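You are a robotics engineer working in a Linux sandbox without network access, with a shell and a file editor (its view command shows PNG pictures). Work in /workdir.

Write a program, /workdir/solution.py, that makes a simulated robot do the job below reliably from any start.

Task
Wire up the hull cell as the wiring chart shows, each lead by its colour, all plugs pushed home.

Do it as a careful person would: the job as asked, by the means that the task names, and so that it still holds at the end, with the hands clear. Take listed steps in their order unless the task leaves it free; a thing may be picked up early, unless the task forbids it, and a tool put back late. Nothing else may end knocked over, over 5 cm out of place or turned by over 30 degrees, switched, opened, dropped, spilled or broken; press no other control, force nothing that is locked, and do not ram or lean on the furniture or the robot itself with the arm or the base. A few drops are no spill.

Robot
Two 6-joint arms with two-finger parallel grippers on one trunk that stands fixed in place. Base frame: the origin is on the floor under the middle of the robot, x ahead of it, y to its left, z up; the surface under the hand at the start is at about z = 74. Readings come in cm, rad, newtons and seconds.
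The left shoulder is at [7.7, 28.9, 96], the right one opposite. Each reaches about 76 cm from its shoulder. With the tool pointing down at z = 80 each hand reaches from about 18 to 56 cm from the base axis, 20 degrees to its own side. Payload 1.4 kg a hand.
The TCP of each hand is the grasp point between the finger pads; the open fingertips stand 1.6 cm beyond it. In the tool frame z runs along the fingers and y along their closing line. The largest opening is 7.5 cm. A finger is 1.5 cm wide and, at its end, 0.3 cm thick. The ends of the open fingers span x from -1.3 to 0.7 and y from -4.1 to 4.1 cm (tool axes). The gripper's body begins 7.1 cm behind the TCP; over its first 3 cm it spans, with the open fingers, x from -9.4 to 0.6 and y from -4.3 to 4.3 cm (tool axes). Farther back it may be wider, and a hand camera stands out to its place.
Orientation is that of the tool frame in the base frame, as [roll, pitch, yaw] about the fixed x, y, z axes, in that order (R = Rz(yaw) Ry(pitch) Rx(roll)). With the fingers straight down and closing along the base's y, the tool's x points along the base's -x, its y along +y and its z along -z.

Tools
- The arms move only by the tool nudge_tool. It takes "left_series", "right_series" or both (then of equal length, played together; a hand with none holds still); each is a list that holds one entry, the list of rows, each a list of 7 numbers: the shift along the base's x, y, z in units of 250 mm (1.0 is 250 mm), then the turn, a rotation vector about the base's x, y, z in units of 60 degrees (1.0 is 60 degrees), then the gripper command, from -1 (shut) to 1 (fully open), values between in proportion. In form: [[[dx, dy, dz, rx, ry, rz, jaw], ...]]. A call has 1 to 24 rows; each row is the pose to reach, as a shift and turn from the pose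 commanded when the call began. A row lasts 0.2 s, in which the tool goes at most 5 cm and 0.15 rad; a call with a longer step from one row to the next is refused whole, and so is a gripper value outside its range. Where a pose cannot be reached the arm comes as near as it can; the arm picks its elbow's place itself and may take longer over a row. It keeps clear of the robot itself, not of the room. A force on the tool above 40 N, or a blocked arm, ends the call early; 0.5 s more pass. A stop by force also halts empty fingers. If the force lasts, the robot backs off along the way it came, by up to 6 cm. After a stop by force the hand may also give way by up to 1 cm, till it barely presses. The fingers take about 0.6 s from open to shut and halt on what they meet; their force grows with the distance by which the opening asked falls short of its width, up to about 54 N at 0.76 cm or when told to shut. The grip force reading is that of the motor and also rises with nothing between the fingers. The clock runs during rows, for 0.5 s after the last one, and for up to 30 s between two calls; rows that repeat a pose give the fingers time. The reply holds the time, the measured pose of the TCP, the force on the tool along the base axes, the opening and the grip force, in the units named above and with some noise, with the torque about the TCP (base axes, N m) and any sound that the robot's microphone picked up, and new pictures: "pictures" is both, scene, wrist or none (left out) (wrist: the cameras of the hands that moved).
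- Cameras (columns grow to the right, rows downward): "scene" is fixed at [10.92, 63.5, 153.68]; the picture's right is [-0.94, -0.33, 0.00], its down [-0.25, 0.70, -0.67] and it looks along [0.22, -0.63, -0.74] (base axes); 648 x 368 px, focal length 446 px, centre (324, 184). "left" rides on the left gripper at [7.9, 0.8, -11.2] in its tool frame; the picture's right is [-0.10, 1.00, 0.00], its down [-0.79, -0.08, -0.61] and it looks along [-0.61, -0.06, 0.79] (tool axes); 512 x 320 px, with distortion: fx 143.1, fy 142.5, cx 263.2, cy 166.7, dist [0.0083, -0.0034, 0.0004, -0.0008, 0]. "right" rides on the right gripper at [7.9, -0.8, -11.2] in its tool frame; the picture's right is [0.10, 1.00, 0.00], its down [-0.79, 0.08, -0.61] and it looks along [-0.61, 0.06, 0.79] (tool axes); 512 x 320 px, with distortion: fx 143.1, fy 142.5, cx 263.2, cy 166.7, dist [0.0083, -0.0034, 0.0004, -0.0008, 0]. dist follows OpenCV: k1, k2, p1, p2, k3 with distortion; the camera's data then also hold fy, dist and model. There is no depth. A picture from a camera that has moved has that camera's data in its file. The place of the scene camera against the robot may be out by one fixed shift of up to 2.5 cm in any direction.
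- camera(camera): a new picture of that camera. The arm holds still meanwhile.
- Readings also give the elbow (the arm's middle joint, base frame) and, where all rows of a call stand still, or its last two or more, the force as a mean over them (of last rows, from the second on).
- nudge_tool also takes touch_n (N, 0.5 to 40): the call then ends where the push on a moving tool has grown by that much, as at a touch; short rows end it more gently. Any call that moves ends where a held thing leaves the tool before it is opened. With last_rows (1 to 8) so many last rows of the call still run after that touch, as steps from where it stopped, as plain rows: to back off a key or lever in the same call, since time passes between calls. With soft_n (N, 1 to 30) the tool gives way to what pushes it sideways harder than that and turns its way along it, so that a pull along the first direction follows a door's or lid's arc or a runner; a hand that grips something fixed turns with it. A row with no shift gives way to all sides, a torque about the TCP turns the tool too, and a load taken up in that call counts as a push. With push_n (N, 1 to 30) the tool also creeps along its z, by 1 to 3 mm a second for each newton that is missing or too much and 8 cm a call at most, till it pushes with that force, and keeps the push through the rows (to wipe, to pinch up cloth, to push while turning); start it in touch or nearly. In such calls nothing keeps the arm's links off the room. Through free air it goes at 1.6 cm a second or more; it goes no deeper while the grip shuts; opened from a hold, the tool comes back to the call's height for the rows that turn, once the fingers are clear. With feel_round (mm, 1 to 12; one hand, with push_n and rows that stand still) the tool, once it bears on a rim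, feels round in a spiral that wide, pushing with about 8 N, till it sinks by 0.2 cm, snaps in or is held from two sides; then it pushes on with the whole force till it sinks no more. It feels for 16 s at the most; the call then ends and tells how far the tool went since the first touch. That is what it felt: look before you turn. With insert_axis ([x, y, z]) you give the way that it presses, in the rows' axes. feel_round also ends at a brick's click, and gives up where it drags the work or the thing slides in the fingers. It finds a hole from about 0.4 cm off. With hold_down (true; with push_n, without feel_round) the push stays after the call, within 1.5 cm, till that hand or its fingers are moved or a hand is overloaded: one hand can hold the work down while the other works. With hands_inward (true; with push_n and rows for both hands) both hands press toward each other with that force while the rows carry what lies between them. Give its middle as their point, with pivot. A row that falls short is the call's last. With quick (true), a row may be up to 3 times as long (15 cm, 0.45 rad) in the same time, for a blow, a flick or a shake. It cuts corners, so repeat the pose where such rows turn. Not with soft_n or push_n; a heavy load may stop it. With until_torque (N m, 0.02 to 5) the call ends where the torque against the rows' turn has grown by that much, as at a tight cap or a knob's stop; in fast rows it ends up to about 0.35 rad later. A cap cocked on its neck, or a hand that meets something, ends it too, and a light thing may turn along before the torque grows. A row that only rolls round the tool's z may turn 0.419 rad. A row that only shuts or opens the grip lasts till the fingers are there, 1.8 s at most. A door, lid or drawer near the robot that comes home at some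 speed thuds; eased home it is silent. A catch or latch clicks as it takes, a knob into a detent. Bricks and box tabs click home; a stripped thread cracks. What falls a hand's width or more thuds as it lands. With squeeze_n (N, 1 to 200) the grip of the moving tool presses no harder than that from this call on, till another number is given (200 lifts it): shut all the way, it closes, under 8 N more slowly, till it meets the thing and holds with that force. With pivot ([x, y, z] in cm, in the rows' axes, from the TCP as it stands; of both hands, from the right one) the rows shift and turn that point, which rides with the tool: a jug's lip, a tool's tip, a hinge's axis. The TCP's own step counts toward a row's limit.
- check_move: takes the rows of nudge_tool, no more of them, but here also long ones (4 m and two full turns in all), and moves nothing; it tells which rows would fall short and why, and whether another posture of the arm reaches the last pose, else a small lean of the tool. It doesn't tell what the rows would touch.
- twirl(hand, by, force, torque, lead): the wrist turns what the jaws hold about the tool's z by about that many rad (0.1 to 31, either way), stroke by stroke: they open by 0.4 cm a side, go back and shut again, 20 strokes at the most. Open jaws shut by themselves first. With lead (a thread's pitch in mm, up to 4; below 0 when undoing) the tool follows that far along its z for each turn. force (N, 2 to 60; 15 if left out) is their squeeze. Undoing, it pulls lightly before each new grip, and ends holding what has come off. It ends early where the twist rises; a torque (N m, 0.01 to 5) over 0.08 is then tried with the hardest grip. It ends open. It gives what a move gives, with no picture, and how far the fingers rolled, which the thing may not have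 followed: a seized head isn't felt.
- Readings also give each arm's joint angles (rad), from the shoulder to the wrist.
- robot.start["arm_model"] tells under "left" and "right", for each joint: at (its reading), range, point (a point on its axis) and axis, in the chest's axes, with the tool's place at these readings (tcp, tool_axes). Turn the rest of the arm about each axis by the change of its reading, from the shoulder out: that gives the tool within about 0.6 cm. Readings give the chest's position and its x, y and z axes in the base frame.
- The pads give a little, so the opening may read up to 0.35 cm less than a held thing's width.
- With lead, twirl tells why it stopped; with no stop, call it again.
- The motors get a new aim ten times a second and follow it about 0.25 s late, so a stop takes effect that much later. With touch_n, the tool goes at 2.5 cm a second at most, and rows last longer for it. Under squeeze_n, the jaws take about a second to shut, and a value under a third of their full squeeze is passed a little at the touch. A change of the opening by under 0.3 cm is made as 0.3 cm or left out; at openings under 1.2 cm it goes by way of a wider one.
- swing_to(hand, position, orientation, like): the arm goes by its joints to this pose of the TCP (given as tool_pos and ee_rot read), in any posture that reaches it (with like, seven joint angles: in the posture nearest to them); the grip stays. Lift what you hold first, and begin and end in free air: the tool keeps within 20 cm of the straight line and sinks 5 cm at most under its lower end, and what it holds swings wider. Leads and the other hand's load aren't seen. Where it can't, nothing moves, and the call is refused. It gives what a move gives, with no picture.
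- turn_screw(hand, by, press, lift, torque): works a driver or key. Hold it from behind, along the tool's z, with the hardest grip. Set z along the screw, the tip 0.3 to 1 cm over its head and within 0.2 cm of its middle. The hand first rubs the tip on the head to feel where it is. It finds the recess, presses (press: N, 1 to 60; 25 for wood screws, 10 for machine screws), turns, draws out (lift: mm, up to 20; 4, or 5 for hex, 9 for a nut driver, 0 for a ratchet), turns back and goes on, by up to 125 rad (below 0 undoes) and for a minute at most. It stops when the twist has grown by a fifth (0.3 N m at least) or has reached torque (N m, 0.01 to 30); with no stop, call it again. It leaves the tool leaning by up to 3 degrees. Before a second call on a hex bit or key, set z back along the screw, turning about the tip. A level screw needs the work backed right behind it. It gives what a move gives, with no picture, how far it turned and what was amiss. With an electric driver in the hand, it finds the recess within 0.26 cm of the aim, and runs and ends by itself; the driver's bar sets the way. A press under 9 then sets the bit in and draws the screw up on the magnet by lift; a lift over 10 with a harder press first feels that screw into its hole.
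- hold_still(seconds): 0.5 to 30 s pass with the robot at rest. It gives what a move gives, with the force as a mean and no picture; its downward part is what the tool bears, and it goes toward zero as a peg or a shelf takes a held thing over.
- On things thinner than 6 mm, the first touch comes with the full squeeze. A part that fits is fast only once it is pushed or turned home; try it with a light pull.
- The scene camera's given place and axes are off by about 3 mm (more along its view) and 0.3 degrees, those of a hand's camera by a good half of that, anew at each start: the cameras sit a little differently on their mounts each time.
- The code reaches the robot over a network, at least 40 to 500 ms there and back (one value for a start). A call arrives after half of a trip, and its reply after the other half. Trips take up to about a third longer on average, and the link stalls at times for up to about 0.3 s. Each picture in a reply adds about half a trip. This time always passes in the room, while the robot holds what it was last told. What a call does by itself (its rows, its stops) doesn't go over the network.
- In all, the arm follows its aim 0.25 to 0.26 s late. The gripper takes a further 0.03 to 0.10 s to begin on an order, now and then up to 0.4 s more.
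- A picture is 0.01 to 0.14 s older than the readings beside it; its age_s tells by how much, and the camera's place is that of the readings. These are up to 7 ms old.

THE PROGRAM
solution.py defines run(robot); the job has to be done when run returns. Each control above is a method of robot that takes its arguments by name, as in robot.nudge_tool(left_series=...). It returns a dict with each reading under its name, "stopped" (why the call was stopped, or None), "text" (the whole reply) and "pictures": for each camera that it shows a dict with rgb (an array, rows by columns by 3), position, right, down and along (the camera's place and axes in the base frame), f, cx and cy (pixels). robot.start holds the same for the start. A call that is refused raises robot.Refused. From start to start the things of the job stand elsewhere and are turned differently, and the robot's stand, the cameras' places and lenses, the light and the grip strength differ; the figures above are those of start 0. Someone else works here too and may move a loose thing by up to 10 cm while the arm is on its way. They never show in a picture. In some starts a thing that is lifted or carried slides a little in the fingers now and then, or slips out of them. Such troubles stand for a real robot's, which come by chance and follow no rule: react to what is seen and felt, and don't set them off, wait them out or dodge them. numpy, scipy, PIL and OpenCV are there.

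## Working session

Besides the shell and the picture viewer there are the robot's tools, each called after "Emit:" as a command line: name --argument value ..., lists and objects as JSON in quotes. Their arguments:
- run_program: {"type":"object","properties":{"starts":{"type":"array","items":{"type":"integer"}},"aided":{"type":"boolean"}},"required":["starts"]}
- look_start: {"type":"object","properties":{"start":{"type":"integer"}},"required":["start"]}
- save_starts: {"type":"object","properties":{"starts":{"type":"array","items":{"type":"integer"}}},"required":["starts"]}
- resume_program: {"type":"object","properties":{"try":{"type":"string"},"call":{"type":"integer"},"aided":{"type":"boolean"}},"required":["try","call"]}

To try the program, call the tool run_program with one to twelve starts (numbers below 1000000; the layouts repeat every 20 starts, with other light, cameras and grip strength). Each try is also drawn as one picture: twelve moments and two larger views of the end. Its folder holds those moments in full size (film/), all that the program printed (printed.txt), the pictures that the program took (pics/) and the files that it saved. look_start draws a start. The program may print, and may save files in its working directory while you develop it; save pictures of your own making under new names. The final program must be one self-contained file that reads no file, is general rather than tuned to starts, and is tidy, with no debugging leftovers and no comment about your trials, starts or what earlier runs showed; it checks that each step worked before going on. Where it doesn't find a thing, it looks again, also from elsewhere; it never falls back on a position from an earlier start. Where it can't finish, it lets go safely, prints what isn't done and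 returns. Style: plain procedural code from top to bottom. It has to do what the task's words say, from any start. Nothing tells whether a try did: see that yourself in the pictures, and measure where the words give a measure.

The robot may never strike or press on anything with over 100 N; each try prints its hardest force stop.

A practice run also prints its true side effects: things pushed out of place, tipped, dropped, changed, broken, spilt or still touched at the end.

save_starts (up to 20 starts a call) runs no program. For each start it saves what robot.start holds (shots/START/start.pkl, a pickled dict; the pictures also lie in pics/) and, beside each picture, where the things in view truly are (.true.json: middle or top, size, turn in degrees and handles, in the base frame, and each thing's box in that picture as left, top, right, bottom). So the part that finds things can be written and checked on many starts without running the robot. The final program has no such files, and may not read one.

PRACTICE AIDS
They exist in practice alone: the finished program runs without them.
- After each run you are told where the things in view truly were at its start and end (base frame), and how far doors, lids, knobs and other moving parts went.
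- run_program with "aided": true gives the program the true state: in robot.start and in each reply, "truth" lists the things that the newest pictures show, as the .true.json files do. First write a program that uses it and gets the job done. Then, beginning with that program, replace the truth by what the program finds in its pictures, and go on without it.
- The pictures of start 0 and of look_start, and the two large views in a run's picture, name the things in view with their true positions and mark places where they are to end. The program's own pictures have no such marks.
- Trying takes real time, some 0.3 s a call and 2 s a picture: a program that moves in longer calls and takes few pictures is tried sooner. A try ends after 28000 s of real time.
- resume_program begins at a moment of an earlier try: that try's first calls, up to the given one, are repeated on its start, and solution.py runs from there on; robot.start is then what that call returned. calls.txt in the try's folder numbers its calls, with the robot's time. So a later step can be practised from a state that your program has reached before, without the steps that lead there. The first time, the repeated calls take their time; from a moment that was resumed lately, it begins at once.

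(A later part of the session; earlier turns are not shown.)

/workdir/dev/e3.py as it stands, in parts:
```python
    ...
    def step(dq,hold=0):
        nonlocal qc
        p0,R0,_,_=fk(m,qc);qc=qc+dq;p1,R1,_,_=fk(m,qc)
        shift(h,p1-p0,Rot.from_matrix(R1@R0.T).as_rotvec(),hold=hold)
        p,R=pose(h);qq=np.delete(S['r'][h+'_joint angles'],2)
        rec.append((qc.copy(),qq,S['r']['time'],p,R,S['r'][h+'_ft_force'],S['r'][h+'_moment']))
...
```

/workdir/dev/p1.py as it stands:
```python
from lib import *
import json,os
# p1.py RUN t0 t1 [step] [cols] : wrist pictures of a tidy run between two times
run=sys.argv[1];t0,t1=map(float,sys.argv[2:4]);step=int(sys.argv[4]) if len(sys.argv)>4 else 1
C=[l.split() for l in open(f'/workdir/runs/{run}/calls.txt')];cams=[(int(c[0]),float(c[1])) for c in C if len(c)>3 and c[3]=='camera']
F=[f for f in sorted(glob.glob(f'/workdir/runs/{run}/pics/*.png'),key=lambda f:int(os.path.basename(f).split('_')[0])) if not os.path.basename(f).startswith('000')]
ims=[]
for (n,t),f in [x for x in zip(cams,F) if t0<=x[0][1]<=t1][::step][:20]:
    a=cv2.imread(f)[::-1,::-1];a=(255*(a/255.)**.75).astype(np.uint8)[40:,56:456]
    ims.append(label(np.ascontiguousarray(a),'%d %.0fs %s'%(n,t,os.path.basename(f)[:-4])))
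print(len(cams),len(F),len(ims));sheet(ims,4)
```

Emit:
resume_program --try "049_start112" --call 76 --aided true

```text
start 112: the program ran to its end; ended at 173 s after 1 calls; force stops 0; side effects: hc blue lead b is still touched; picture: runs/053_start112/film.png
truly, at the start (base frame, cm): red lead middle [22.9, 1.3, 74.3]; red plug middle [23.8, 29.0, 74.7], turned 62.0 degrees; red plug middle [21.8, -26.3, 74.7], turned 96.0 degrees; yellow lead middle [30.9, -4.6, 74.3]; yellow plug middle [29.3, 15.0, 74.7], turned 128.0 degrees; yellow plug middle [32.8, -24.3, 74.7], turned 105.0 degrees; black lead middle [42.0, 1.5, 74.4]; black plug middle [47.3, 24.6, 74.7], turned -38.0 degrees; black plug middle [38.1, -21.9, 74.7], turned 75.0 degrees; blue lead middle [45.7, 8.1, 74.3]; blue plug middle [46.6, 30.8, 74.7], turned 35.0 degrees; blue plug middle [45.5, -14.7, 74.7], turned 42.0 degrees; ammeter middle [56.5, -25.6, 80.4], turned -122.0 degrees; rectifier middle [59.0, 16.6, 79.1], turned -86.0 degrees; hull cell middle [56.5, -4.3, 81.1], turned -88.0 degrees; green specimen middle [38.5, 41.0, 75.2], turned 58.0 degrees
truly, at the end (base frame, cm): red lead middle [22.9, 1.3, 74.3]; red plug middle [23.8, 29.0, 74.7], turned 62.0 degrees; red plug middle [21.8, -26.3, 74.7], turned 96.0 degrees; yellow lead middle [30.9, -4.6, 74.3]; yellow plug middle [29.3, 15.0, 74.7], turned 128.0 degrees; yellow plug middle [32.8, -24.3, 74.7], turned 105.0 degrees; black lead middle [41.3, 1.7, 74.4]; black plug middle [47.2, 24.6, 74.7], turned -95.0 degrees; black plug middle [38.2, -21.8, 74.7], turned 86.0 degrees; blue lead middle [43.0, 11.0, 74.9]; blue plug middle [46.7, 33.9, 74.7], turned 8.0 degrees; blue plug middle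 [48.0, -4.6, 77.9], turned 152.0 degrees; hull cell middle [56.5, -4.3, 81.1], turned -88.0 degrees; ammeter middle [56.5, -25.6, 80.4], turned -122.0 degrees; rectifier middle [59.0, 16.6, 79.1], turned -86.0 degrees; wiring chart middle [78.7, -4.8, 91.8], turned -90.0 degrees
{'left_tool_pos': [45.62, -4.48, 79.58], 'left_ee_rot': [-3.137, 0.778, -3.074], 'left_ft_force': [-7.5, -0.8, -0.1], 'left_finger_gap': 1.27}
{'name': 'blue plug', 'centre': [48.0, -4.6, 77.9], 'size': [1.4, 1.4, 5.8], 'yaw': 152.0, 'tilt': 96, 'foot_top_z': [76.9, 78.9]}
{'name': 'hull cell', 'centre': [56.5, -4.3, 81.1], 'size': [17.0, 12.0, 14.2], 'yaw': -88.0, 'tilt': 0, 'foot_top_z': [74.0, 88.2]}
```

Emit:
resume_program --try "049_start112" --call 80 --aided true

```text
start 112: the program ran to its end; ended at 185 s after 1 calls; force stops 0; side effects: hc blue lead b is still touched; picture: runs/054_start112/film.png
truly, at the start (base frame, cm): red lead middle [22.9, 1.3, 74.3]; red plug middle [23.8, 29.0, 74.7], turned 62.0 degrees; red plug middle [21.8, -26.3, 74.7], turned 96.0 degrees; yellow lead middle [30.9, -4.6, 74.3]; yellow plug middle [29.3, 15.0, 74.7], turned 128.0 degrees; yellow plug middle [32.8, -24.3, 74.7], turned 105.0 degrees; black lead middle [42.0, 1.5, 74.4]; black plug middle [47.3, 24.6, 74.7], turned -38.0 degrees; black plug middle [38.1, -21.9, 74.7], turned 75.0 degrees; blue lead middle [45.7, 8.1, 74.3]; blue plug middle [46.6, 30.8, 74.7], turned 35.0 degrees; blue plug middle [45.5, -14.7, 74.7], turned 42.0 degrees; ammeter middle [56.5, -25.6, 80.4], turned -122.0 degrees; rectifier middle [59.0, 16.6, 79.1], turned -86.0 degrees; hull cell middle [56.5, -4.3, 81.1], turned -88.0 degrees; green specimen middle [38.5, 41.0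, 75.2], turned 58.0 degrees
truly, at the end (base frame, cm): red lead middle [22.9, 1.3, 74.3]; red plug middle [23.8, 29.0, 74.7], turned 62.0 degrees; red plug middle [21.8, -26.3, 74.7], turned 96.0 degrees; yellow lead middle [30.9, -4.6, 74.3]; yellow plug middle [29.3, 15.0, 74.7], turned 128.0 degrees; yellow plug middle [32.8, -24.3, 74.7], turned 105.0 degrees; black lead middle [41.3, 1.7, 74.4]; black plug middle [47.2, 24.6, 74.7], turned -95.0 degrees; black plug middle [38.2, -21.8, 74.7], turned 86.0 degrees; blue lead middle [43.0, 11.0, 74.9]; blue plug middle [46.7, 33.9, 74.7], turned 8.0 degrees; blue plug middle [48.1, -4.5, 77.9], turned 152.0 degrees; hull cell middle [56.5, -4.3, 81.1], turned -88.0 degrees; ammeter middle [56.5, -25.6, 80.4], turned -122.0 degrees; rectifier middle [59.0, 16.6, 79.1], turned -86.0 degrees; wiring chart middle [78.7, -4.8, 91.8], turned -90.0 degrees
{'left_tool_pos': [45.68, -4.43, 79.6], 'left_ee_rot': [-3.138, 0.771, -3.082], 'left_ft_force': [-7.4, -1.9, 1.0], 'left_finger_gap': 1.27}
{'name': 'blue plug', 'centre': [48.1, -4.5, 77.9], 'size': [1.4, 1.4, 5.8], 'yaw': 152.0, 'tilt': 95, 'foot_top_z': [76.9, 78.9]}
{'name': 'hull cell', 'centre': [56.5, -4.3, 81.1], 'size': [17.0, 12.0, 14.2], 'yaw': -88.0, 'tilt': 0, 'foot_top_z': [74.0, 88.2]}
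```

Emit:
resume_program --try "049_start112" --call 83 --aided true

```text
start 112: the program ran to its end; ended at 192 s after 1 calls; force stops 0; side effects: hc blue lead b is still touched; picture: runs/055_start112/film.png
truly, at the start (base frame, cm): red lead middle [22.9, 1.3, 74.3]; red plug middle [23.8, 29.0, 74.7], turned 62.0 degrees; red plug middle [21.8, -26.3, 74.7], turned 96.0 degrees; yellow lead middle [30.9, -4.6, 74.3]; yellow plug middle [29.3, 15.0, 74.7], turned 128.0 degrees; yellow plug middle [32.8, -24.3, 74.7], turned 105.0 degrees; black lead middle [42.0, 1.5, 74.4]; black plug middle [47.3, 24.6, 74.7], turned -38.0 degrees; black plug middle [38.1, -21.9, 74.7], turned 75.0 degrees; blue lead middle [45.7, 8.1, 74.3]; blue plug middle [46.6, 30.8, 74.7], turned 35.0 degrees; blue plug middle [45.5, -14.7, 74.7], turned 42.0 degrees; ammeter middle [56.5, -25.6, 80.4], turned -122.0 degrees; rectifier middle [59.0, 16.6, 79.1], turned -86.0 degrees; hull cell middle [56.5, -4.3, 81.1], turned -88.0 degrees; green specimen middle [38.5, 41.0, 75.2], turned 58.0 degrees
truly, at the end (base frame, cm): red lead middle [22.9, 1.3, 74.3]; red plug middle [23.8, 29.0, 74.7], turned 62.0 degrees; red plug middle [21.8, -26.3, 74.7], turned 96.0 degrees; yellow lead middle [30.9, -4.6, 74.3]; yellow plug middle [29.3, 15.0, 74.7], turned 128.0 degrees; yellow plug middle [32.8, -24.3, 74.7], turned 105.0 degrees; black lead middle [41.3, 1.7, 74.4]; black plug middle [47.2, 24.6, 74.7], turned -94.0 degrees; black plug middle [38.2, -21.8, 74.7], turned 86.0 degrees; blue lead middle [43.1, 11.0, 74.7]; blue plug middle [46.7, 33.9, 74.7], turned 9.0 degrees; blue plug middle [48.1, -4.5, 77.6], turned 171.0 degrees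; hull cell middle [56.5, -4.3, 81.1], turned -88.0 degrees; ammeter middle [56.5, -25.6, 80.4], turned -122.0 degrees; rectifier middle [59.0, 16.6, 79.1], turned -86.0 degrees; wiring chart middle [78.7, -4.8, 91.8], turned -90.0 degrees
{'left_tool_pos': [45.95, -4.21, 78.99], 'left_ee_rot': [-3.131, 0.75, -3.081], 'left_ft_force': [-16.2, -3.1, 4.7], 'left_finger_gap': 1.27}
{'name': 'blue plug', 'centre': [48.1, -4.5, 77.6], 'size': [1.4, 1.4, 5.8], 'yaw': 171.0, 'tilt': 103, 'foot_top_z': [76.3, 79.0]}
{'name': 'hull cell', 'centre': [56.5, -4.3, 81.1], 'size': [17.0, 12.0, 14.2], 'yaw': -88.0, 'tilt': 0, 'foot_top_z': [74.0, 88.2]}
```

Emit:
resume_program --try "049_start112" --call 89 --aided true

```text
start 112: the program ran to its end; ended at 206 s after 1 calls; force stops 0; side effects: hc blue lead b is still touched; picture: runs/056_start112/film.png
truly, at the start (base frame, cm): red lead middle [22.9, 1.3, 74.3]; red plug middle [23.8, 29.0, 74.7], turned 62.0 degrees; red plug middle [21.8, -26.3, 74.7], turned 96.0 degrees; yellow lead middle [30.9, -4.6, 74.3]; yellow plug middle [29.3, 15.0, 74.7], turned 128.0 degrees; yellow plug middle [32.8, -24.3, 74.7], turned 105.0 degrees; black lead middle [42.0, 1.5, 74.4]; black plug middle [47.3, 24.6, 74.7], turned -38.0 degrees; black plug middle [38.1, -21.9, 74.7], turned 75.0 degrees; blue lead middle [45.7, 8.1, 74.3]; blue plug middle [46.6, 30.8, 74.7], turned 35.0 degrees; blue plug middle [45.5, -14.7, 74.7], turned 42.0 degrees; ammeter middle [56.5, -25.6, 80.4], turned -122.0 degrees; rectifier middle [59.0, 16.6, 79.1], turned -86.0 degrees; hull cell middle [56.5, -4.3, 81.1], turned -88.0 degrees; green specimen middle [38.5, 41.0, 75.2], turned 58.0 degrees
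truly, at the end (base frame, cm): red lead middle [22.9, 1.3, 74.3]; red plug middle [23.8, 29.0, 74.7], turned 62.0 degrees; red plug middle [21.8, -26.3, 74.7], turned 96.0 degrees; yellow lead middle [30.9, -4.6, 74.3]; yellow plug middle [29.3, 15.0, 74.7], turned 128.0 degrees; yellow plug middle [32.8, -24.3, 74.7], turned 105.0 degrees; black lead middle [41.2, 1.7, 74.4]; black plug middle [47.2, 24.6, 74.7], turned -95.0 degrees; black plug middle [38.2, -21.8, 74.7], turned 90.0 degrees; blue lead middle [43.2, 11.0, 74.4]; blue plug middle [46.7, 33.9, 74.7], turned 153.0 degrees; blue plug middle [48.3, -4.7, 76.8], turned -176.0 degrees; hull cell middle [56.5, -4.3, 81.1], turned -88.0 degrees; ammeter middle [56.5, -25.6, 80.4], turned -122.0 degrees; rectifier middle [59.0, 16.6, 79.1], turned -86.0 degrees; wiring chart middle [78.7, -4.8, 91.8], turned -90.0 degrees
{'left_tool_pos': [46.18, -4.57, 77.56], 'left_ee_rot': [-3.124, 0.761, -3.03], 'left_ft_force': [-16.5, -1.4, 3.6], 'left_finger_gap': 1.27}
{'name': 'blue plug', 'centre': [48.3, -4.7, 76.8], 'size': [1.4, 1.4, 5.8], 'yaw': -176.0, 'tilt': 122, 'foot_top_z': [74.6, 78.9]}
{'name': 'hull cell', 'centre': [56.5, -4.3, 81.1], 'size': [17.0, 12.0, 14.2], 'yaw': -88.0, 'tilt': 0, 'foot_top_z': [74.0, 88.2]}
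```

Emit:
resume_program --try "049_start112" --call 99 --aided true

```text
start 112: the program ran to its end; ended at 230 s after 1 calls; force stops 0; side effects: hc blue lead b is still touched; picture: runs/057_start112/film.png
truly, at the start (base frame, cm): red lead middle [22.9, 1.3, 74.3]; red plug middle [23.8, 29.0, 74.7], turned 62.0 degrees; red plug middle [21.8, -26.3, 74.7], turned 96.0 degrees; yellow lead middle [30.9, -4.6, 74.3]; yellow plug middle [29.3, 15.0, 74.7], turned 128.0 degrees; yellow plug middle [32.8, -24.3, 74.7], turned 105.0 degrees; black lead middle [42.0, 1.5, 74.4]; black plug middle [47.3, 24.6, 74.7], turned -38.0 degrees; black plug middle [38.1, -21.9, 74.7], turned 75.0 degrees; blue lead middle [45.7, 8.1, 74.3]; blue plug middle [46.6, 30.8, 74.7], turned 35.0 degrees; blue plug middle [45.5, -14.7, 74.7], turned 42.0 degrees; ammeter middle [56.5, -25.6, 80.4], turned -122.0 degrees; rectifier middle [59.0, 16.6, 79.1], turned -86.0 degrees; hull cell middle [56.5, -4.3, 81.1], turned -88.0 degrees; green specimen middle [38.5, 41.0, 75.2], turned 58.0 degrees
truly, at the end (base frame, cm): red lead middle [22.9, 1.3, 74.3]; red plug middle [23.8, 29.0, 74.7], turned 62.0 degrees; red plug middle [21.8, -26.3, 74.7], turned 96.0 degrees; yellow lead middle [30.9, -4.6, 74.3]; yellow plug middle [29.3, 15.0, 74.7], turned 128.0 degrees; yellow plug middle [32.8, -24.3, 74.7], turned 105.0 degrees; black lead middle [41.1, 1.8, 74.4]; black plug middle [47.2, 24.6, 74.7], turned -102.0 degrees; black plug middle [38.2, -21.7, 74.7], turned 91.0 degrees; blue lead middle [43.4, 11.0, 74.4]; blue plug middle [46.7, 34.0, 74.7], turned 132.0 degrees; blue plug middle [48.9, -4.4, 76.3], turned -180.0 degrees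; hull cell middle [56.7, -4.3, 81.1], turned -89.0 degrees; ammeter middle [56.5, -25.6, 80.4], turned -122.0 degrees; rectifier middle [59.0, 16.6, 79.1], turned -86.0 degrees; wiring chart middle [78.7, -4.8, 91.8], turned -90.0 degrees
{'left_tool_pos': [46.96, -4.1, 76.67], 'left_ee_rot': [-3.131, 0.726, -3.103], 'left_ft_force': [-17.3, -1.3, 5.4], 'left_finger_gap': 1.27}
{'name': 'blue plug', 'centre': [48.9, -4.4, 76.3], 'size': [1.4, 1.4, 5.8], 'yaw': -180.0, 'tilt': 136, 'foot_top_z': [73.7, 78.8]}
{'name': 'hull cell', 'centre': [56.7, -4.3, 81.1], 'size': [17.0, 12.0, 14.2], 'yaw': -89.0, 'tilt': 0, 'foot_top_z': [74.0, 88.2]}
```

```bash
cd /workdir && cp sol_049.py solution.py; cat parts/j_insert.py | sed -n 20,150p; dev/n.sh 048_start217 140 175
```

```text
def press(job, hand, socket, place, force, rows=12, twist=(0, 0)):
    """Aim the joints so that with the pin at place they give just that force, and the plug stays straight."""
    arm = job["arms"][hand]
    joints = joints_for(job, hand, plugging_pose(job, hand, socket, place, twist), arm["joints"], 0)
    if joints is not None:
        tool, slope = jacobian(arm, joints)
        force = seated_pose(job, socket)[:3, :3] @ force
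        lever = carry(tool @ arm["held"]["grip"], (BODY, 0, 0)) - tool[:3, 3]
        torque = slope.T @ np.r_[force, np.cross(lever, force)] / 100
        with contextlib.suppress(Trouble):    # a stop only ends this push
            shake(job, hand, joints + arm["droop"] + torque / STIFFNESS, rows, 2)
    check_hold(job, hand)
    return pin_place(job, hand, socket)


def standing_back(job, hand, socket, side, height):
    """The tool's pose with the pin some way before the socket, as far as the robot's deck leaves room."""
    for back in (6.4, 5.5, 4.7, 4.0, 3.4, 2.9):
        tool = plugging_pose(job, hand, socket, (-back, side, height))
        joints = joints_for(job, hand, tool, margin=-0.1)
        room = clearance(tool, hand_points(2 * HALF), [SLAB])
        if room > 1.2 and (joints is None or deck_gap(job, hand, joints) > 1.2):
            break
    return tool


def stand_before(job, hand, socket, side, height):
    if distance_between(tool_pose(job, hand), standing_back(job, hand, socket, side, height)) > 2:
        travel(job, hand, standing_back(job, hand, socket, side, max(height, 3)))
    slide(job, hand, standing_back(job, hand, socket, side, height))
    check_hold(job, hand)


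def sight_socket(job, hand, socket):
    """See the device's sockets and the held plug in one picture."""
    device, sighted = SOCKETS[socket][0], False
    stand_before(job, hand, socket, 0, -0.5)
    for side, height in ((0, -0.5), (7, 7), (-7, 7), (4, 12), (-4, 12), (0, -1.7)):
        with contextlib.suppress(Trouble):    # another place will do
            stand_before(job, hand, socket, side, height)
        check_hold(job, hand)
        view = look(job, hand)
        track_device(job, view, device)
        see_held(job, view)
        sighted |= sockets_seen(view, device) > 1
        say("sighted", side, height, sockets_seen(view, device), np.sqrt(np.diag(job["covariance"])[device_part(device)]) / (1, 1, DEG))
        if sighted and is_known(job, device):
            break
    if not sighted:
        raise Trouble("the socket is not to be seen")


def line_up(job, hand, socket):
    """Bring the plug level before the socket, with the pin just clear of the panel."""
    if np.linalg.norm(pin_place(job, hand, socket)) < 3:
        slide(job, hand, standing_back(job, hand, socket, 0, 0))
    sight_socket(job, hand, socket)
    stand_before(job, hand, socket, 0, -0.5)
    settle(job, hand, plugging_pose(job, hand, socket, (-PIN - 1.2, 0, -2.0)), 0.5)
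    see_held(job, look(job, hand))
    say("lined up", socket in job["view"]["sighting"][3], len(job["view"]["sighting"][3]))
    settle(job, hand, plugging_pose(job, hand, socket, (-PIN - 1.0, 0, 0)), 0.25)


def likeliest_spot(tried, spread):
    """Where the hole most likely is, given where the pin has stood on the panel."""
    spots = np.array(list(itertools.product(np.arange(-0.7, 0.71, 0.05), repeat=2)))
    chance = np.exp(-0.5 * ((spots / spread) ** 2).sum(1))
    for spot in tried:
        chance *= 1 - 0.9 * np.exp(-0.5 * ((spots - spot) ** 2).sum(1) / 0.15 ** 2)
    return spots[chance.argmax()]


def has_snapped(job):
    return any("snap" in sound for sound in job["sounds"])


def find_hole(job, hand, socket):
    """Rub the pin lightly over the panel till a firmer push makes it sink in.

    Returns how deep the panel's face lies, and whether the pin is in.
    """
    tried, depths, target, lead, face = [], [], np.zeros(2), np.zeros(2), np.inf
    place = press(job, hand, socket, (0.3 - PIN, 0, 0), (1, 0, 0))
    for _ in range(12):
        lead = np.clip(lead + 0.6 * (target - place[1:]), -0.6, 0.6)
        place = press(job, hand, socket, (place[0] + 0.2, *(target + lead)), (1, 0, 0))
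        pushed = press(job, hand, socket, place + (0.2, 0, 0), (12, 0, -3), 8)
        face = min(face, place[0])
        note("rub", target, lead, place, pushed)
        sunk = pushed[0] > min(face + 0.5, np.median(depths or [np.inf]) + 0.3)
        still = len(tried) > 1 and np.abs(place[1:] - tried[-2]).max() < 0.1
        stuck = still and min(pushed[0], *depths[-2:]) > face + 0.3
        if sunk or stuck or has_snapped(job):
            say("entered", len(tried), place, pushed)
            return face, True
        tried.append(place[1:])
        depths.append(pushed[0])
        target = likeliest_spot(tried, 0.2)
        if max(depths) > face + 0.5:    # the face lies nearer than it seemed, so the pin was in the hole there
            target = tried.pop(np.argmax(depths))
            depths.remove(max(depths))
    return face, False


def push_home(job, hand, socket, face):
    """Push till the plug snaps in. Where it wedges, ease off, turn it a little about the pin and push again.

    Bearing down as well keeps a light device from sliding.
    """
    rounds = [((0, 0), (17, 21, 24))] + [(twist, (24,)) for twist in TWISTS[1:]]
    rounds += [(twist, (28,)) for twist in TWISTS[:5]]
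    place = pin_place(job, hand, socket)
    for twist, forces in rounds:
        if len(forces) == 1:
            place = press(job, hand, socket, place, (4, 0, 0), 7, twist)
        depth = place[0]
        for force in forces:
            if has_snapped(job):
                return
            depth = press(job, hand, socket, (depth + 0.2, *place[1:]), (force, 0, -10), 6, twist)[0]
            say("push", twist, force, depth - face, "SNAP" * has_snapped(job))
            if not 0.55 < depth - face < 2.4 or has_snapped(job):
                return
        place = np.r_[depth - 0.2, place[1:]]


def draw_out(job, hand, socket, face):
    """Work the pin out of the socket without dragging the device along. Whether it is out."""
    place = pin_place(job, hand, socket)
[140] l 15 [34.05, 23.08, 80.32] F [-0.4, 1.0, -1.5] gap 1.30 50.70 
[140] settle left [-0.04 0.02 0.02] [ 1.6 -6.11 -0.9 3.69 1.08 -1.8 ]
[141] l 14 [35.07, 23.43, 80.27] F [0.3, -2.1, -2.1] gap 1.30 50.30 
[142] l 14 [35.04, 23.43, 80.27] F [1.3, -0.1, -2.4] gap 1.30 50.80 
[143] l 10 [35.17, 23.6, 80.31] F [-8.0, -0.9, -0.2] gap 1.30 50.80 
[143] rub [0. 0.] [-0.01 0.07] [-1.34 0.01 -0.11] [-1.18 0.15 -0.08]
[144] l 14 [35.06, 23.33, 80.62] F [-0.9, -0.5, 2.5] gap 1.30 50.50 
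[145] l 10 [35.19, 23.51, 80.52] F [-7.4, -1.4, -1.6] gap 1.30 50.50 
[145] rub [0. 0.15] [-0.01 0.23] [-1.25 0.08 0.24] [-1.2 0.06 0.1 ]
[146] l 14 [35.13, 23.13, 80.43] F [-2.1, 0.4, -1.4] gap 1.30 50.30 
[147] l 10 [35.26, 23.33, 80.31] F [-6.7, -0.4, -1.6] gap 1.30 50.50 
[147] rub [-0.15 0.05] [-0.15 0.11] [-1.27 -0.12 0.02] [-1.18 -0.13 -0.11]
[148] l 14 [35.02, 23.58, 80.27] F [-0.2, -0.2, -1.4] gap 1.30 49.70 
[149] l 10 [35.14, 23.7, 80.24] F [-7.4, -1.7, 0.2] gap 1.30 50.70 
[149] rub [0.2 0. ] [0.05 0.1 ] [-1.34 0.16 -0.14] [-1.19 0.25 -0.16]
[150] l 14 [34.92, 23.72, 80.63] F [0.0, -0.6, 0.7] gap 1.30 50.50 
[151] l 10 [35.1, 23.92, 80.64] F [-7.2, -3.0, -2.4] gap 1.30 50.30 
[151] rub [0.25 0.1 ] [0.1 0.25] [-1.36 0.33 0.26] [-1.16 0.48 0.26]
[152] l 14 [35.15, 23.02, 80.68] F [-1.9, 0.9, -1.5] gap 1.30 50.20 
[153] l 10 [35.27, 23.28, 80.56] F [-6.4, -1.0, -2.5] gap 1.30 50.30 
[153] rub [-0.2 0.2] [-0.22 0.21] [-1.26 -0.25 0.29] [-1.18 -0.16 0.15]
[154] l 14 [35.17, 23.0, 80.0] F [0.1, -2.8, 0.1] gap 1.30 50.30 
[155] l 10 [35.28, 23.21, 79.93] F [-7.9, -1.6, 2.1] gap 1.30 50.50 
[155] rub [-0.2 -0.2] [-0.19 -0.08] [-1.27 -0.25 -0.42] [-1.2 -0.24 -0.5 ]
[156] l 14 [35.19, 22.9, 80.25] F [-1.0, -0.3, 0.4] gap 1.30 50.00 
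[157] l 10 [35.36, 23.08, 80.11] F [-7.0, -2.0, -2.0] gap 1.30 50.50 
[157] rub [-0.3 -0.1] [-0.22 0.11] [-1.26 -0.38 -0.16] [-1.15 -0.38 -0.32]
[158] l 14 [34.99, 23.68, 80.58] F [-0.4, -1.4, 0.5] gap 1.30 50.50 
[159] l 10 [35.15, 23.82, 80.46] F [-6.8, -2.0, -2.7] gap 1.30 50.40 
[159] rub [0.2 0.05] [0.13 0.24] [-1.32 0.23 0.19] [-1.15 0.33 0.05]
[160] l 14 [35.05, 23.35, 79.95] F [1.0, -1.4, 0.1] gap 1.30 50.30 
[161] l 10 [35.42, 23.62, 79.78] F [-3.2, -0.6, -8.2] gap 1.30 50.60 
[161] rub [ 0. -0.3] [-0.01 -0.06] [-1.29 0.1 -0.46] [-0.94 0.17 -0.63]
[162] l 14 [35.01, 23.68, 80.36] F [-1.1, -1.6, 2.3] gap 1.30 49.90 
[163] l 10 [35.13, 23.83, 80.29] F [-7.4, 0.1, -2.4] gap 1.30 50.10 
[163] rub [ 0.3 -0.05] [0.11 0.19] [-1.3 0.24 -0.02] [-1.17 0.37 -0.13]
[164] l 14 [35.19, 23.0, 80.53] F [0.2, -1.2, -3.2] gap 1.30 49.70 
[165] l 10 [35.29, 23.19, 80.43] F [-6.0, -2.1, -1.9] gap 1.30 50.30 
[165] rub [-0.3 0.05] [-0.22 0.23] [-1.23 -0.27 0.14] [-1.18 -0.27 0.02]
[165] * NO snap False
[166] l 8 [34.98, 22.91, 80.44] F [0.4, 0.5, 0.4] gap 1.30 50.40 
[166] * slid -0.10
[167] l 9 [33.15, 22.89, 79.39] F [-0.6, -0.3, -0.2] gap 1.30 50.50 
[167] * pull (0, 0) (-6, 0, 1.5) -1.97
[168] l 2 [33.62, 22.84, 79.91] F [3.6, 0.5, -2.1] gap 1.30 50.00 
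[169] l 2 [33.61, 22.84, 79.91] F [3.2, -0.5, -1.1] gap 1.30 50.10 
[170] * held [ 0.29 0.07 0.06 -0.06 -0.17 -0.34 -0.39] [-0.02 -0. -0.83] [-0. 0.08 -0.04]
[170] pitch 1.08
[170] * HELD black true [-1] est 1 [-0.03 -0. -1.48]
[170] * sighted 0 -0.50 2 [0.54 0.57 1.15]
[171] l 12 [30.36, 29.47, 87.8] F [-0.6, -1.1, 2.6] gap 1.30 50.20 
[172] l 2 [30.51, 29.69, 88.26] F [4.0, -0.3, 1.9] gap 1.30 50.60 
[173] * held [ 0.11 -0.01 -0.07 -0.18 -0.23 -0.43 -0.44] [ 0.01 -0. 0.62] [-0.15 0.02 0.01]
[173] pitch 1.09
[173] * HELD black true [0] est 1 [-0. -0. -0.87]
[173] * sighted 7 7 3 [0.53 0.57 0.66]
[174] l 10 [33.59, 22.84, 83.58] F [0.5, -0.4, 3.4] gap 1.30 51.00 
[175] l 3 [33.55, 22.69, 80.08] F [-0.1, -0.4, 3.5] gap 1.30 50.70 
```

```bash
cd /workdir && cat > dev/s2.py <<'EOF'
import glob,re,sys,numpy as np,collections
rows=[]
for d in sorted(glob.glob('/workdir/runs/0[2345]*_start*')):
    if int(d.split('/')[-1][:3])<30: continue
    try: L=open(d+'/notes.txt').read().split('\n')
    except: continue
    cur=None;z=None;step=''
    for l in L:
        m=re.match(r'\[(\d+)\] (.*)',l)
        if not m: continue
        n=int(m[1]);t=m[2]
        k=re.match(r'\s+[lr] \d+ t \S+ \[(.*?)\] F \[(.*?)\]',t)
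        if k: z=float(k[1].split(',')[2]);F=k[2]
        elif t.startswith('* STEP'): step=t
        elif t.startswith('* HELD'): held=t[7:34]
        elif t.startswith('* entered'):
            cur=dict(run=d.split('/')[-1],n=n,z=z,push=[],res=None,sock=[w for w in step.split() if w.isupper() and w not in('STEP','HOIST')],held=locals().get('held'),ent=t[10:]);rows.append(cur)
        elif cur and t.startswith('* push '):
            w=t.replace('SNAP','').split();cur['push'].append((float(w[-1]),round(z-cur['z'],2)))
        elif cur and (t.startswith('* snap') or t.startswith('* NO snap') or t.startswith('* TROUBLE')):
            cur['res']=t[2:20];cur=None
print(len(rows),collections.Counter(len(r['push']) for r in rows).most_common())
for r in rows:
    if len(r['push'])>3 or not (r['res'] or '').startswith('snap T'): print(r['run'],r['n'],r['sock'],r['held'],r['res'],' '.join('%.1f/%.1f'%p for p in r['push']))
Z=[min(p[1] for p in r['push']) for r in rows if r['push'] and len(r['push'])<=3]
print(np.percentile(Z,[0,1,5,50,95,100]))
for s in ('IN','OUT','HEATER','ANODE','CATHODE','PLUS','HEAT','MINUS'):
    print(s,sorted(collections.Counter(min(len(r['push']),4) for r in rows if s in r['sock']).items()))
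EOF
python dev/s2.py | cut -c1-260
```

```text
580 [(2, 334), (3, 80), (1, 53), (4, 45), (7, 18), (5, 16), (6, 8), (8, 6), (16, 5), (9, 5), (20, 2), (10, 2), (11, 2), (15, 1), (17, 1), (13, 1), (12, 1)]
032_start10 171 ['HEATER'] None snap True 1.0/-0.3 1.1/-0.2 1.3/-0.2 1.3/-0.1 1.2/-0.3 1.8/-0.2
032_start10 254 ['ANODE'] None snap True 0.9/-0.1 1.0/-0.0 1.2/0.0 1.7/0.2
032_start12 103 ['HEATER'] None snap True 0.9/-0.1 1.1/0.0 1.2/0.0 1.7/0.1
032_start12 333 ['PLUS'] None NO snap True 0.6/-0.1 0.8/-0.1 0.9/-0.1 0.9/0.1 0.9/-0.3 0.8/-0.1 0.9/-0.1 1.0/0.3 1.0/-0.5 1.0/0.1 1.1/0.1 1.1/-0.3 1.1/-0.3 1.1/-0.1 1.2/-0.1 1.3/-0.1 1.3/0.1 1.3/-0.2 1.3/-0.0 1.3/-0.1
032_start12 457 ['PLUS'] None NO snap True 0.6/-0.1 0.6/-0.1 0.7/-0.0 0.7/0.1 0.7/-0.2 0.7/-0.0 0.7/-0.1 0.7/0.3 0.7/-0.4 0.7/0.1 0.7/0.1 0.7/-0.2 0.7/-0.3 0.7/-0.1 0.8/-0.1 0.8/0.0 0.8/0.1 0.8/-0.1 0.8/0.0 0.8/0.0
032_start13 213 ['ANODE'] None snap True 0.7/-0.1 1.0/-0.0 1.1/0.0 1.3/0.2 1.3/0.0 1.3/0.1 1.3/0.1 1.6/0.5
032_start13 258 ['OUT'] None snap True 1.0/-0.2 1.2/-0.1 1.3/-0.1 1.3/-0.0 1.3/-0.3 1.3/-0.1 1.8/-0.2
032_start15 119 ['HEAT'] None snap True 0.7/-0.3 0.8/-0.3 0.9/-0.3 1.0/-0.2 0.9/-0.4 0.9/-0.2 1.0/-0.3 1.6/0.0
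032_start15 162 ['HEATER'] None snap True 0.7/-0.2 0.8/-0.1 0.9/-0.1 1.2/0.1 1.3/-0.0 1.3/0.1 1.5/0.1
032_start15 396 ['OUT'] None snap True 0.8/-0.1 0.9/-0.1 1.0/0.0 1.0/0.1 1.0/-0.1 1.0/0.0 1.1/-0.0 1.1/0.2 1.1/-0.1 1.1/0.2 1.3/0.2 1.3/-0.1 1.2/-0.0 1.2/0.1 1.3/0.1 1.7/0.2
032_start15 473 ['IN'] None snap True 1.4/-0.3 1.8/-0.2 1.9/-0.2 1.9/-0.1 1.8/-0.4 1.8/-0.3 2.4/-0.2
032_start15 517 ['PLUS'] None snap True 1.1/-0.3 1.3/-0.2 1.5/-0.2 2.0/-0.0
032_start16 156 ['CATHODE'] None snap True 1.2/-0.1 1.4/-0.1 1.5/0.0 1.5/0.1 1.4/-0.2 1.5/-0.0 1.9/-0.0
032_start16 191 ['MINUS'] None snap True 0.8/-0.0 0.8/0.0 1.0/0.1 1.5/0.2
032_start16 225 ['ANODE'] None snap True 0.9/-0.1 1.0/-0.1 1.1/0.0 1.3/0.1 1.3/-0.2 1.4/-0.1 2.0/-0.1
032_start17 117 ['HEATER'] None snap True 1.2/-0.1 1.3/-0.1 1.4/0.0 2.0/0.1
032_start17 394 ['CATHODE'] None NO snap True 0.9/-0.1 1.0/-0.0 1.8/0.0 2.9/0.1
032_start18 110 ['CATHODE'] None snap True 1.0/-0.0 1.2/0.0 1.2/0.1 1.3/0.2 1.7/-0.3
032_start18 172 ['HEAT'] None snap True 0.8/-0.0 0.9/0.0 1.0/0.1 1.6/0.2
032_start18 243 ['PLUS'] None snap True 0.8/-0.3 0.9/-0.2 1.0/-0.2 1.0/-0.1 1.0/-0.3 1.0/-0.2 1.2/-0.2 1.2/-0.2 1.1/-0.5 1.2/-0.1 1.2/-0.2 1.2/-0.4 1.2/-0.4 1.2/-0.3 1.6/-0.3
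032_start18 297 ['IN'] None snap True 0.9/-0.1 1.0/-0.1 1.0/0.0 1.1/0.1 1.0/-0.1 1.0/-0.0 1.6/0.0
032_start18 367 ['OUT'] None snap True 1.2/-0.1 1.3/-0.1 1.5/-0.0 1.4/0.1 1.4/-0.2 1.4/-0.0 1.9/-0.1
032_start19 91 ['CATHODE'] None snap True 0.9/-0.1 1.0/-0.1 1.1/-0.1 1.5/0.1
032_start19 378 ['IN'] None NO snap True 0.9/-0.2 2.2/-0.2 4.5/-0.2
032_start19 402 ['IN'] None NO snap True 1.6/-0.1 2.9/-2.5
032_start19 442 ['IN'] None NO snap True 2.6/-2.5
032_start19 459 ['IN'] None NO snap True 1.9/-3.2 2.3/-3.2 3.7/-3.2
032_start19 499 ['IN'] None NO snap True 3.5/-0.9
032_start19 524 ['IN'] None NO snap True 2.7/-0.7
032_start3 242 ['HEATER'] None NO snap True 0.5/-0.1
032_start3 330 ['HEATER'] None NO snap True 0.8/-0.1 0.9/-0.1 1.1/-0.0 1.2/0.1 1.3/-0.2 1.3/-0.1 1.4/-0.1 2.3/-0.0 2.4/-0.6 2.5/-0.1
032_start3 360 ['HEATER'] None snap True 1.1/-0.1 1.2/0.0 1.3/0.1 1.8/0.1 2.4/-0.2
032_start3 410 ['ANODE'] None NO snap True 1.2/-0.1 1.5/-0.1 2.1/-0.0 2.1/0.1 2.2/-0.2 2.0/-0.1 2.3/-0.0 2.3/0.3 2.6/-0.3
032_start3 439 ['ANODE'] None NO snap True 0.6/-0.1 0.7/0.0 0.9/0.0 0.9/0.3 1.1/-0.4 1.2/0.1 1.3/-0.0 1.3/0.6 1.7/-0.9 1.6/0.2 1.6/0.0 1.8/-0.2 1.9/-0.1 2.0/0.5 2.0/0.1 2.4/0.4 2.6/1.0
032_start5 213 ['CATHODE'] None snap True 0.8/-0.1 1.0/0.0 1.0/0.1 1.1/0.2 1.1/-0.2 1.5/-0.0
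032_start8 242 ['PLUS'] None snap True 0.9/-0.1 1.0/-0.0 1.1/0.0 1.2/0.2 1.2/-0.0 1.2/0.1 1.3/0.1 1.4/0.3
035_start1 66 ['HEAT'] None snap True 1.1/-0.1 1.2/-0.1 1.3/-0.1 1.3/0.0 1.8/-0.4
035_start12 69 ['HEATER'] None snap True 0.8/-0.1 1.0/-0.1 1.2/0.0 1.7/0.1
035_start12 100 ['HEAT'] None snap True 0.8/-0.0 0.9/0.0 1.1/0.1 1.5/0.2
035_start12 346 ['IN'] None snap True 1.0/-0.1 1.1/-0.1 1.3/-0.0 1.4/0.1 1.3/-0.2 1.4/-0.1 1.8/-0.1
035_start17 124 ['HEATER'] None snap True 1.3/-0.1 1.4/-0.1 1.4/-0.1 1.4/-0.0 1.9/-0.2
035_start17 394 ['PLUS'] None snap True 0.9/-0.0 1.0/0.0 1.2/0.1 1.6/0.2
035_start19 187 ['MINUS'] None snap True 1.2/-0.1 1.3/-0.1 1.3/-0.1 1.3/0.0 1.3/-0.3 1.3/-0.1 1.3/-0.1 1.8/0.1
035_start2 65 ['HEATER'] None snap True 0.9/-0.1 1.1/-0.1 1.2/-0.0 1.7/0.1
035_start4 125 ['HEATER'] None snap True 0.8/-0.1 0.9/-0.1 1.0/-0.0 1.1/0.1 1.1/-0.1 1.2/0.1 1.2/0.1 1.3/0.5 1.2/-0.1 1.3/0.4 1.3/0.4 1.2/-0.0 1.2/-0.1 1.2/0.1 1.3/0.1 1.8/0.2
035_start4 243 ['ANODE'] None snap True 0.9/-0.1 1.0/0.0 1.2/0.1 1.6/0.2
035_start7 190 ['MINUS'] None snap True 0.8/-0.0 0.9/0.0 1.0/0.1 1.0/0.1 1.4/-0.2
035_start9 318 ['PLUS'] None snap True 1.2/-0.1 1.4/0.0 1.6/0.1 1.6/0.3 1.6/-0.1 1.6/0.0 2.0/0.1
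042_start20 150 ['HEATER'] None snap True 1.0/-0.1 1.2/-0.0 1.3/0.0 1.8/0.2
042_start21 206 ['PLUS'] None snap True 0.9/-0.1 1.0/-0.0 1.4/0.0 1.5/0.1
042_start23 93 ['CATHODE'] None snap True 1.0/-0.0 1.1/0.0 1.2/0.1 1.4/0.2 1.8/-0.2
042_start23 204 ['MINUS'] None snap True 0.6/-0.0 0.8/-0.0 1.0/0.0 1.0/0.2 1.5/-0.3
042_start23 256 ['HEAT'] None snap True 1.0/-0.1 1.2/0.0 1.4/0.1 1.4/0.1 1.4/-0.2 1.7/-0.1
042_start23 348 ['OUT'] None snap True 1.1/-0.1 1.3/-0.1 1.4/0.0 1.7/0.0
042_start23 491 ['ANODE'] None NO snap True 0.7/-2.1 0.8/-2.3 5.3/-0.6
042_start23 583 ['ANODE'] None snap True 0.6/-0.1 0.7/-0.0 0.8/-0.0 0.8/0.0 1.5/-0.4
042_start25 191 ['PLUS'] None snap True 1.0/-0.1 1.2/-0.0 1.3/0.0 1.9/0.1
042_start25 399 ['ANODE'] None snap True 0.8/-0.1 0.9/-0.1 1.0/-0.0 1.0/0.1 1.1/-0.2 1.3/-0.2 1.4/-0.2 1.4/-0.1 2.2/-0.9
042_start29 88 ['HEAT'] None snap True 1.0/-0.1 1.1/-0.1 1.3/-0.0 1.8/0.1
042_start29 160 ['CATHODE'] None snap True 0.6/-0.1 1.0/-0.4 1.3/-0.4 1.3/-0.3 1.2/-0.8 1.2/-0.7 1.7/-0.7
042_start30 138 ['CATHODE'] None snap True 0.9/-0.3 1.1/-0.2 1.2/-0.2 1.3/-0.2 1.9/-0.3
042_start30 253 ['ANODE'] None snap True 1.2/-0.1 1.4/-0.0 1.5/0.1 1.6/0.1 2.0/-0.1
042_start31 72 ['HEAT'] None snap True 0.6/-0.0 0.8/0.0 0.9/0.1 1.4/0.2
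042_start31 323 ['PLUS'] None snap True 0.6/-0.0 0.8/0.1 0.9/0.1 1.4/0.2
042_start33 136 ['HEATER'] None snap True 0.8/-0.1 1.0/-0.1 1.1/-0.1 1.3/0.1 1.3/-0.1 1.7/0.1
042_start33 182 ['MINUS'] None snap True 0.9/-0.1 1.1/0.0 1.2/0.0 1.3/0.2 1.1/-0.0 1.2/0.1 1.2/0.1 1.4/0.3 1.5/0.0 1.5/0.4 1.5/0.4 1.2/0.1 1.3/0.1 1.3/0.2 1.4/0.2 2.0/0.3
042_start33 352 ['IN'] None snap True 0.7/-0.2 0.8/-0.1 0.9/-0.1 1.4/0.1
042_start35 99 ['HEAT'] None snap True 0.8/-0.3 1.0/-0.2 1.1/-0.2 1.6/-0.1
042_start35 133 ['HEATER'] None snap True 0.8/-0.2 1.0/-0.1 1.1/-0.0 1.6/0.1
042_start35 232 ['ANODE'] None snap True 1.0/-0.2 1.2/-0.1 1.3/-0.1 1.4/-0.1 1.8/-0.2
042_start35 312 ['IN'] None snap True 0.7/-0.1 0.7/-0.1 0.8/0.0 1.4/0.2
042_start35 353 ['PLUS'] None snap True 1.0/-0.3 1.1/-0.2 1.2/-0.2 1.8/0.0
042_start36 309 ['PLUS'] None snap True 0.7/-0.1 0.8/0.0 1.0/0.1 1.4/0.2
043_start26 67 ['HEAT'] None snap True 0.8/-0.2 0.9/-0.1 1.1/-0.1 1.6/0.1
043_start26 154 ['MINUS'] None snap True 1.1/-0.2 1.2/-0.1 1.3/-0.1 1.3/-0.1 1.2/-0.3 1.3/-0.2 1.7/-0.2
043_start26 349 ['PLUS'] None snap True 0.8/-0.2 0.9/-0.1 1.1/-0.0 1.5/0.1
043_start27 269 ['MINUS'] None snap True 0.8/-0.0 1.0/0.0 1.0/0.1 1.0/0.1 1.0/-0.3 1.0/-0.1 1.4/-0.1
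043_start28 272 ['CATHODE'] None NO snap True 0.8/-0.6 1.1/-0.7 1.5/-0.8 2.5/0.4
043_start28 381 ['CATHODE'] None snap True 1.0/-0.1 1.1/0.0 1.2/0.1 1.2/0.1 1.1/-0.2 1.1/-0.1 1.7/-0.1
043_start32 109 ['HEAT'] None snap True 0.8/-0.1 0.8/0.0 0.9/0.1 0.9/0.1 1.4/-0.3
043_start32 434 ['IN'] None snap True 0.9/-0.1 1.0/-0.0 1.1/0.0 1.1/0.1 1.1/-0.1 1.2/0.0 1.9/-0.0
043_start40 155 ['HEAT'] None snap True 0.6/-0.0 0.8/0.0 0.9/0.1 1.4/0.3
043_start41 73 ['HEATER'] None snap True 0.9/-0.2 1.0/-0.1 1.2/-0.0 1.7/0.1
043_start42 72 ['HEATER'] None snap True 1.0/-0.1 1.2/-0.1 1.4/-0.1 1.7/0.1
043_start42 258 ['OUT'] None snap True 1.2/-0.1 1.4/-0.1 1.5/-0.1 1.6/-0.0 2.0/-0.3
043_start42 324 ['ANODE'] None snap True 1.0/-0.1 1.1/-0.2 1.2/-0.1 1.6/-0.0
043_start42 399 ['IN'] None snap True 0.8/-0.1 0.9/-0.1 1.0/-0.1 1.5/0.1
043_start43 310 ['ANODE'] None snap True 0.9/-0.1 1.1/-0.1 1.2/-0.0 1.1/0.0 1.2/-0.4 1.2/-0.2 1.6/-0.2
043_start45 242 ['ANODE'] None snap True 1.1/-0.1 1.3/-0.1 1.4/-0.0 1.6/0.1 1.6/-0.1 1.6/0.1 1.6/0.1 1.7/0.4 1.7/-0.1 2.0/0.4 2.0/0.4 2.0/-0.0 2.0/-0.0 2.0/0.1 1.9/0.2 2.7/0.2
043_start45 338 ['PLUS'] None snap True 0.8/-0.1 0.9/-0.0 1.1/0.1 1.2/0.2 1.2/0.0 1.3/0.2 1.3/0.1 1.4/0.6 1.3/-0.1 1.6/0.5
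043_start57 173 ['MINUS'] None snap True 1.1/-0.0 1.2/-0.0 1.3/0.1 1.5/0.2 1.6/0.0 1.9/0.2
046_start103 205 ['MINUS'] None snap True 0.8/-0.0 0.8/0.1 1.1/0.1 1.0/0.2 1.2/-0.2 1.3/-0.1 1.3/-0.2 1.3/-0.0 1.7/-0.8 1.6/-0.4 1.7/-0.4 1.7/-0.8 1.8/-0.8 1.7/-0.6 2.0/-0.7 2.6/-0.6
046_start223 194 ['MINUS'] None snap True 0.8/-0.1 0.9/0.0 1.0/0.0 1.0/0.2 1.1/-0.2 1.2/-0.1 1.2/-0.1 1.3/0.1 2.0/-0.7
046_start263 99 ['CATHODE'] None snap True 0.9/-0.0 1.0/0.0 1.4/0.1 1.4/0.1
047_start263 183 ['MINUS'] black true [-4] est -1 [0.0 snap True 0.9/-0.0 1.0/0.0 1.1/0.1 1.3/0.2 1.3/-0.0 1.3/0.2 1.4/0.1 1.8/0.4
048_start200 182 ['HEATER'] blue true [0] est 5 [-0.24  snap True 0.8/-0.1 0.9/-0.1 1.0/-0.0 1.2/0.2 1.2/-0.1 1.2/0.1 1.2/0.1 1.2/0.5 1.4/-0.1
048_start201 206 ['PLUS'] red true [0] est 2 [ 0.01   snap True 0.8/-0.1 1.0/-0.0 1.2/0.0 1.5/0.2
048_start202 151 ['MINUS'] black true [0] est -1 [-0.1 snap True 0.9/0.0 1.0/0.0 1.1/0.1 1.2/0.1
048_start202 276 ['OUT'] yellow true [1] est 0 [-0.1 snap True 1.0/-0.1 1.2/-0.1 1.3/-0.1 1.4/0.0 1.5/-0.4 1.9/-0.3
048_start202 405 ['IN'] red true [-4] est -1 [-0.08 snap True 0.8/-0.1 1.0/-0.0 1.1/0.0 1.5/0.2
048_start208 138 ['HEATER'] blue true [0] est 2 [-0.23  snap True 0.6/-0.1 0.7/-0.1 0.8/-0.1 0.9/0.1 0.9/-0.1 1.0/0.0 1.0/0.1 1.0/0.3 1.2/-0.0
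048_start216 75 ['HEATER'] blue true [-2] est 2 [-0.08 snap True 0.6/-0.1 0.7/-0.1 0.8/0.0 0.9/0.2 0.9/-0.1 1.0/0.1 1.0/0.2 1.0/0.5 1.0/-0.1 1.1/0.4 1.2/0.4
048_start216 124 ['HEAT'] blue true [0] est 4 [-0.23  snap True 0.9/-0.1 1.0/0.0 1.1/0.1 1.6/0.3
048_start222 152 ['MINUS'] black true [0] est -2 [-0.1 snap True 1.1/-0.2 1.2/-0.2 1.3/-0.1 1.3/-0.1 1.7/-0.3
048_start283 166 ['MINUS'] black true [3] est 0 [ 0.03 snap True 0.8/-0.1 1.0/-0.0 1.1/0.0 1.1/0.1 1.2/-0.3 1.6/-0.1
048_start303 167 ['MINUS'] black true [-1] est -1 [-0. snap True 1.3/-0.1 1.4/0.0 1.8/0.1 1.7/0.1 1.6/-0.3 1.8/-0.1 1.8/-0.1 1.8/0.1 2.0/-0.3 2.1/0.1 2.1/0.0 2.2/-0.3 2.2/-0.3
048_start323 375 ['ANODE'] yellow true [0] est -2 [-0. snap True 1.1/-0.1 1.3/0.0 1.5/0.0 1.7/0.1 2.1/-0.2
048_start323 424 ['OUT'] yellow true [0] est 0 [-0.0 snap True 1.1/-0.1 1.2/-0.0 1.3/0.0 1.4/0.1 1.4/-0.3 1.4/-0.1 1.8/-0.2
048_start323 477 ['IN'] red true [-1] est -1 [-0.1  snap True 1.3/-0.1 1.5/-0.0 1.6/0.0 1.6/0.1 1.6/-0.3 1.6/-0.0 2.1/-0.2
050_start112 112 ['HEATER'] blue true [-2] est 2 [-0.1  snap True 0.8/-0.1 1.1/-0.1 1.2/-0.0 1.6/0.1
050_start112 165 ['HEAT'] blue true [-1] est 0 [-0.09 snap True 0.9/-0.2 1.1/-0.2 1.2/-0.1 1.2/0.0 1.2/-0.3 1.2/-0.1 1.2/-0.1 1.5/0.3 1.5/-0.3 1.5/0.2 1.9/0.1
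050_start119 128 ['HEATER'] blue true [-12] est -7 [-0. snap True 0.6/-0.0 1.0/-0.0 1.1/0.1 1.3/0.2 1.3/0.0 1.3/0.1 1.3/0.1 1.4/0.5
050_start119 280 ['OUT'] yellow true [-7] est -2 [-0 snap True 1.1/-0.1 1.2/-0.1 1.4/-0.0 2.0/0.1
050_start212 74 ['HEATER'] blue true [-2] est 0 [-0.1  snap True 1.2/-0.1 1.3/-0.1 1.4/-0.1 1.5/0.0 1.6/-0.1 2.0/0.1
050_start212 111 ['HEAT'] blue true [-1] est 2 [ 0.01 snap True 0.7/-0.1 0.9/0.0 1.2/0.1 1.5/0.2
050_start218 205 ['HEAT'] blue true [0] est 2 [0.03 0 snap True 0.9/-0.1 1.1/-0.0 1.3/0.1 1.7/0.2
050_start218 252 ['HEATER'] blue true [-2] est 2 [ 0.04 snap True 1.0/-0.1 1.1/-0.0 1.2/0.0 1.8/0.2
050_start219 166 ['MINUS'] black true [0] est 1 [-0.19 snap True 1.1/-0.1 1.2/-0.1 1.3/-0.1 1.4/0.0 1.2/-0.3 1.2/-0.1 1.2/-0.2 1.3/0.1 1.4/-0.4 1.5/0.1 1.5/0.1 2.0/-0.2
050_start232 352 ['PLUS'] red true [-2] est 1 [-0.38  snap True 1.0/-0.1 1.1/0.0 1.3/0.1 1.8/0.2
050_start238 394 ['CATHODE'] black true [-16] est -3 [ 0 NO snap True 0.5/-0.1
050_start238 440 ['CATHODE'] black true [2] est -1 [-0.1 snap True 0.7/-0.0 0.8/0.0 0.9/0.1 1.0/0.2 1.6/-0.4
050_start242 353 ['IN'] red true [0] est 0 [-0.05 - snap True 0.8/-0.1 0.9/-0.0 1.0/0.0 1.0/0.1 0.9/-0.2 0.9/-0.0 1.5/-0.1
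[-3.21   -0.7612 -0.2    -0.09   -0.01    0.03  ]
IN [(1, 10), (2, 38), (3, 11), (4, 10)]
OUT [(1, 11), (2, 42), (3, 8), (4, 8)]
HEATER [(1, 4), (2, 33), (3, 15), (4, 22)]
ANODE [(1, 10), (2, 39), (3, 10), (4, 14)]
CATHODE [(1, 8), (2, 53), (3, 7), (4, 12)]
PLUS [(1, 4), (2, 37), (3, 12), (4, 16)]
HEAT [(1, 4), (2, 41), (3, 12), (4, 15)]
MINUS [(1, 2), (2, 51), (3, 5), (4, 16)]
```

```bash
cd /workdir && sed -n 856,892p runs/049_start112/calls.txt | awk '{printf "%s:%s:%s  ", $1,$2,substr($4,1,3)}'; echo; grep -h "cord gripped" runs/0[345]*/notes.txt | awk '{print $5}' | sort -n | uniq -c | tr '\n' ' '; PYTHONPATH=dev:$PYTHONPATH python dev/p1.py 049_start112 2015 2110 1
```

```text
856:2021.7:nud  857:2023.1:hol  858:2023.3:cam  859:2026.4:nud  860:2027.9:hol  861:2028.0:cam  862:2033.9:nud  863:2035.7:nud  864:2035.9:cam  865:2040.0:nud  866:2044.7:nud  867:2044.8:cam  868:2048.0:nud  869:2051.2:nud  870:2053.2:nud  871:2056.4:nud  872:2058.5:nud  873:2061.7:nud  874:2064.2:nud  875:2065.4:nud  876:2066.9:nud  877:2070.1:nud  878:2072.1:nud  879:2072.2:cam  880:2075.6:nud  881:2075.7:cam  882:2083.6:nud  883:2089.1:nud  884:2091.5:nud  885:2091.6:cam  886:2094.9:nud  887:2095.0:cam  888:2097.7:nud  889:2097.8:cam  890:2100.7:nud  891:2100.8:cam  892:2106.0:nud  
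      8 0.00       1 0.14       2 0.16       1 0.18       2 0.19       2 0.20       1 0.21       3 0.22       4 0.24       3 0.27       2 0.28       2 0.29       2 0.31       2 0.36       1 0.38       1 0.42       1 0.45       1 1.30 172 172 11
```

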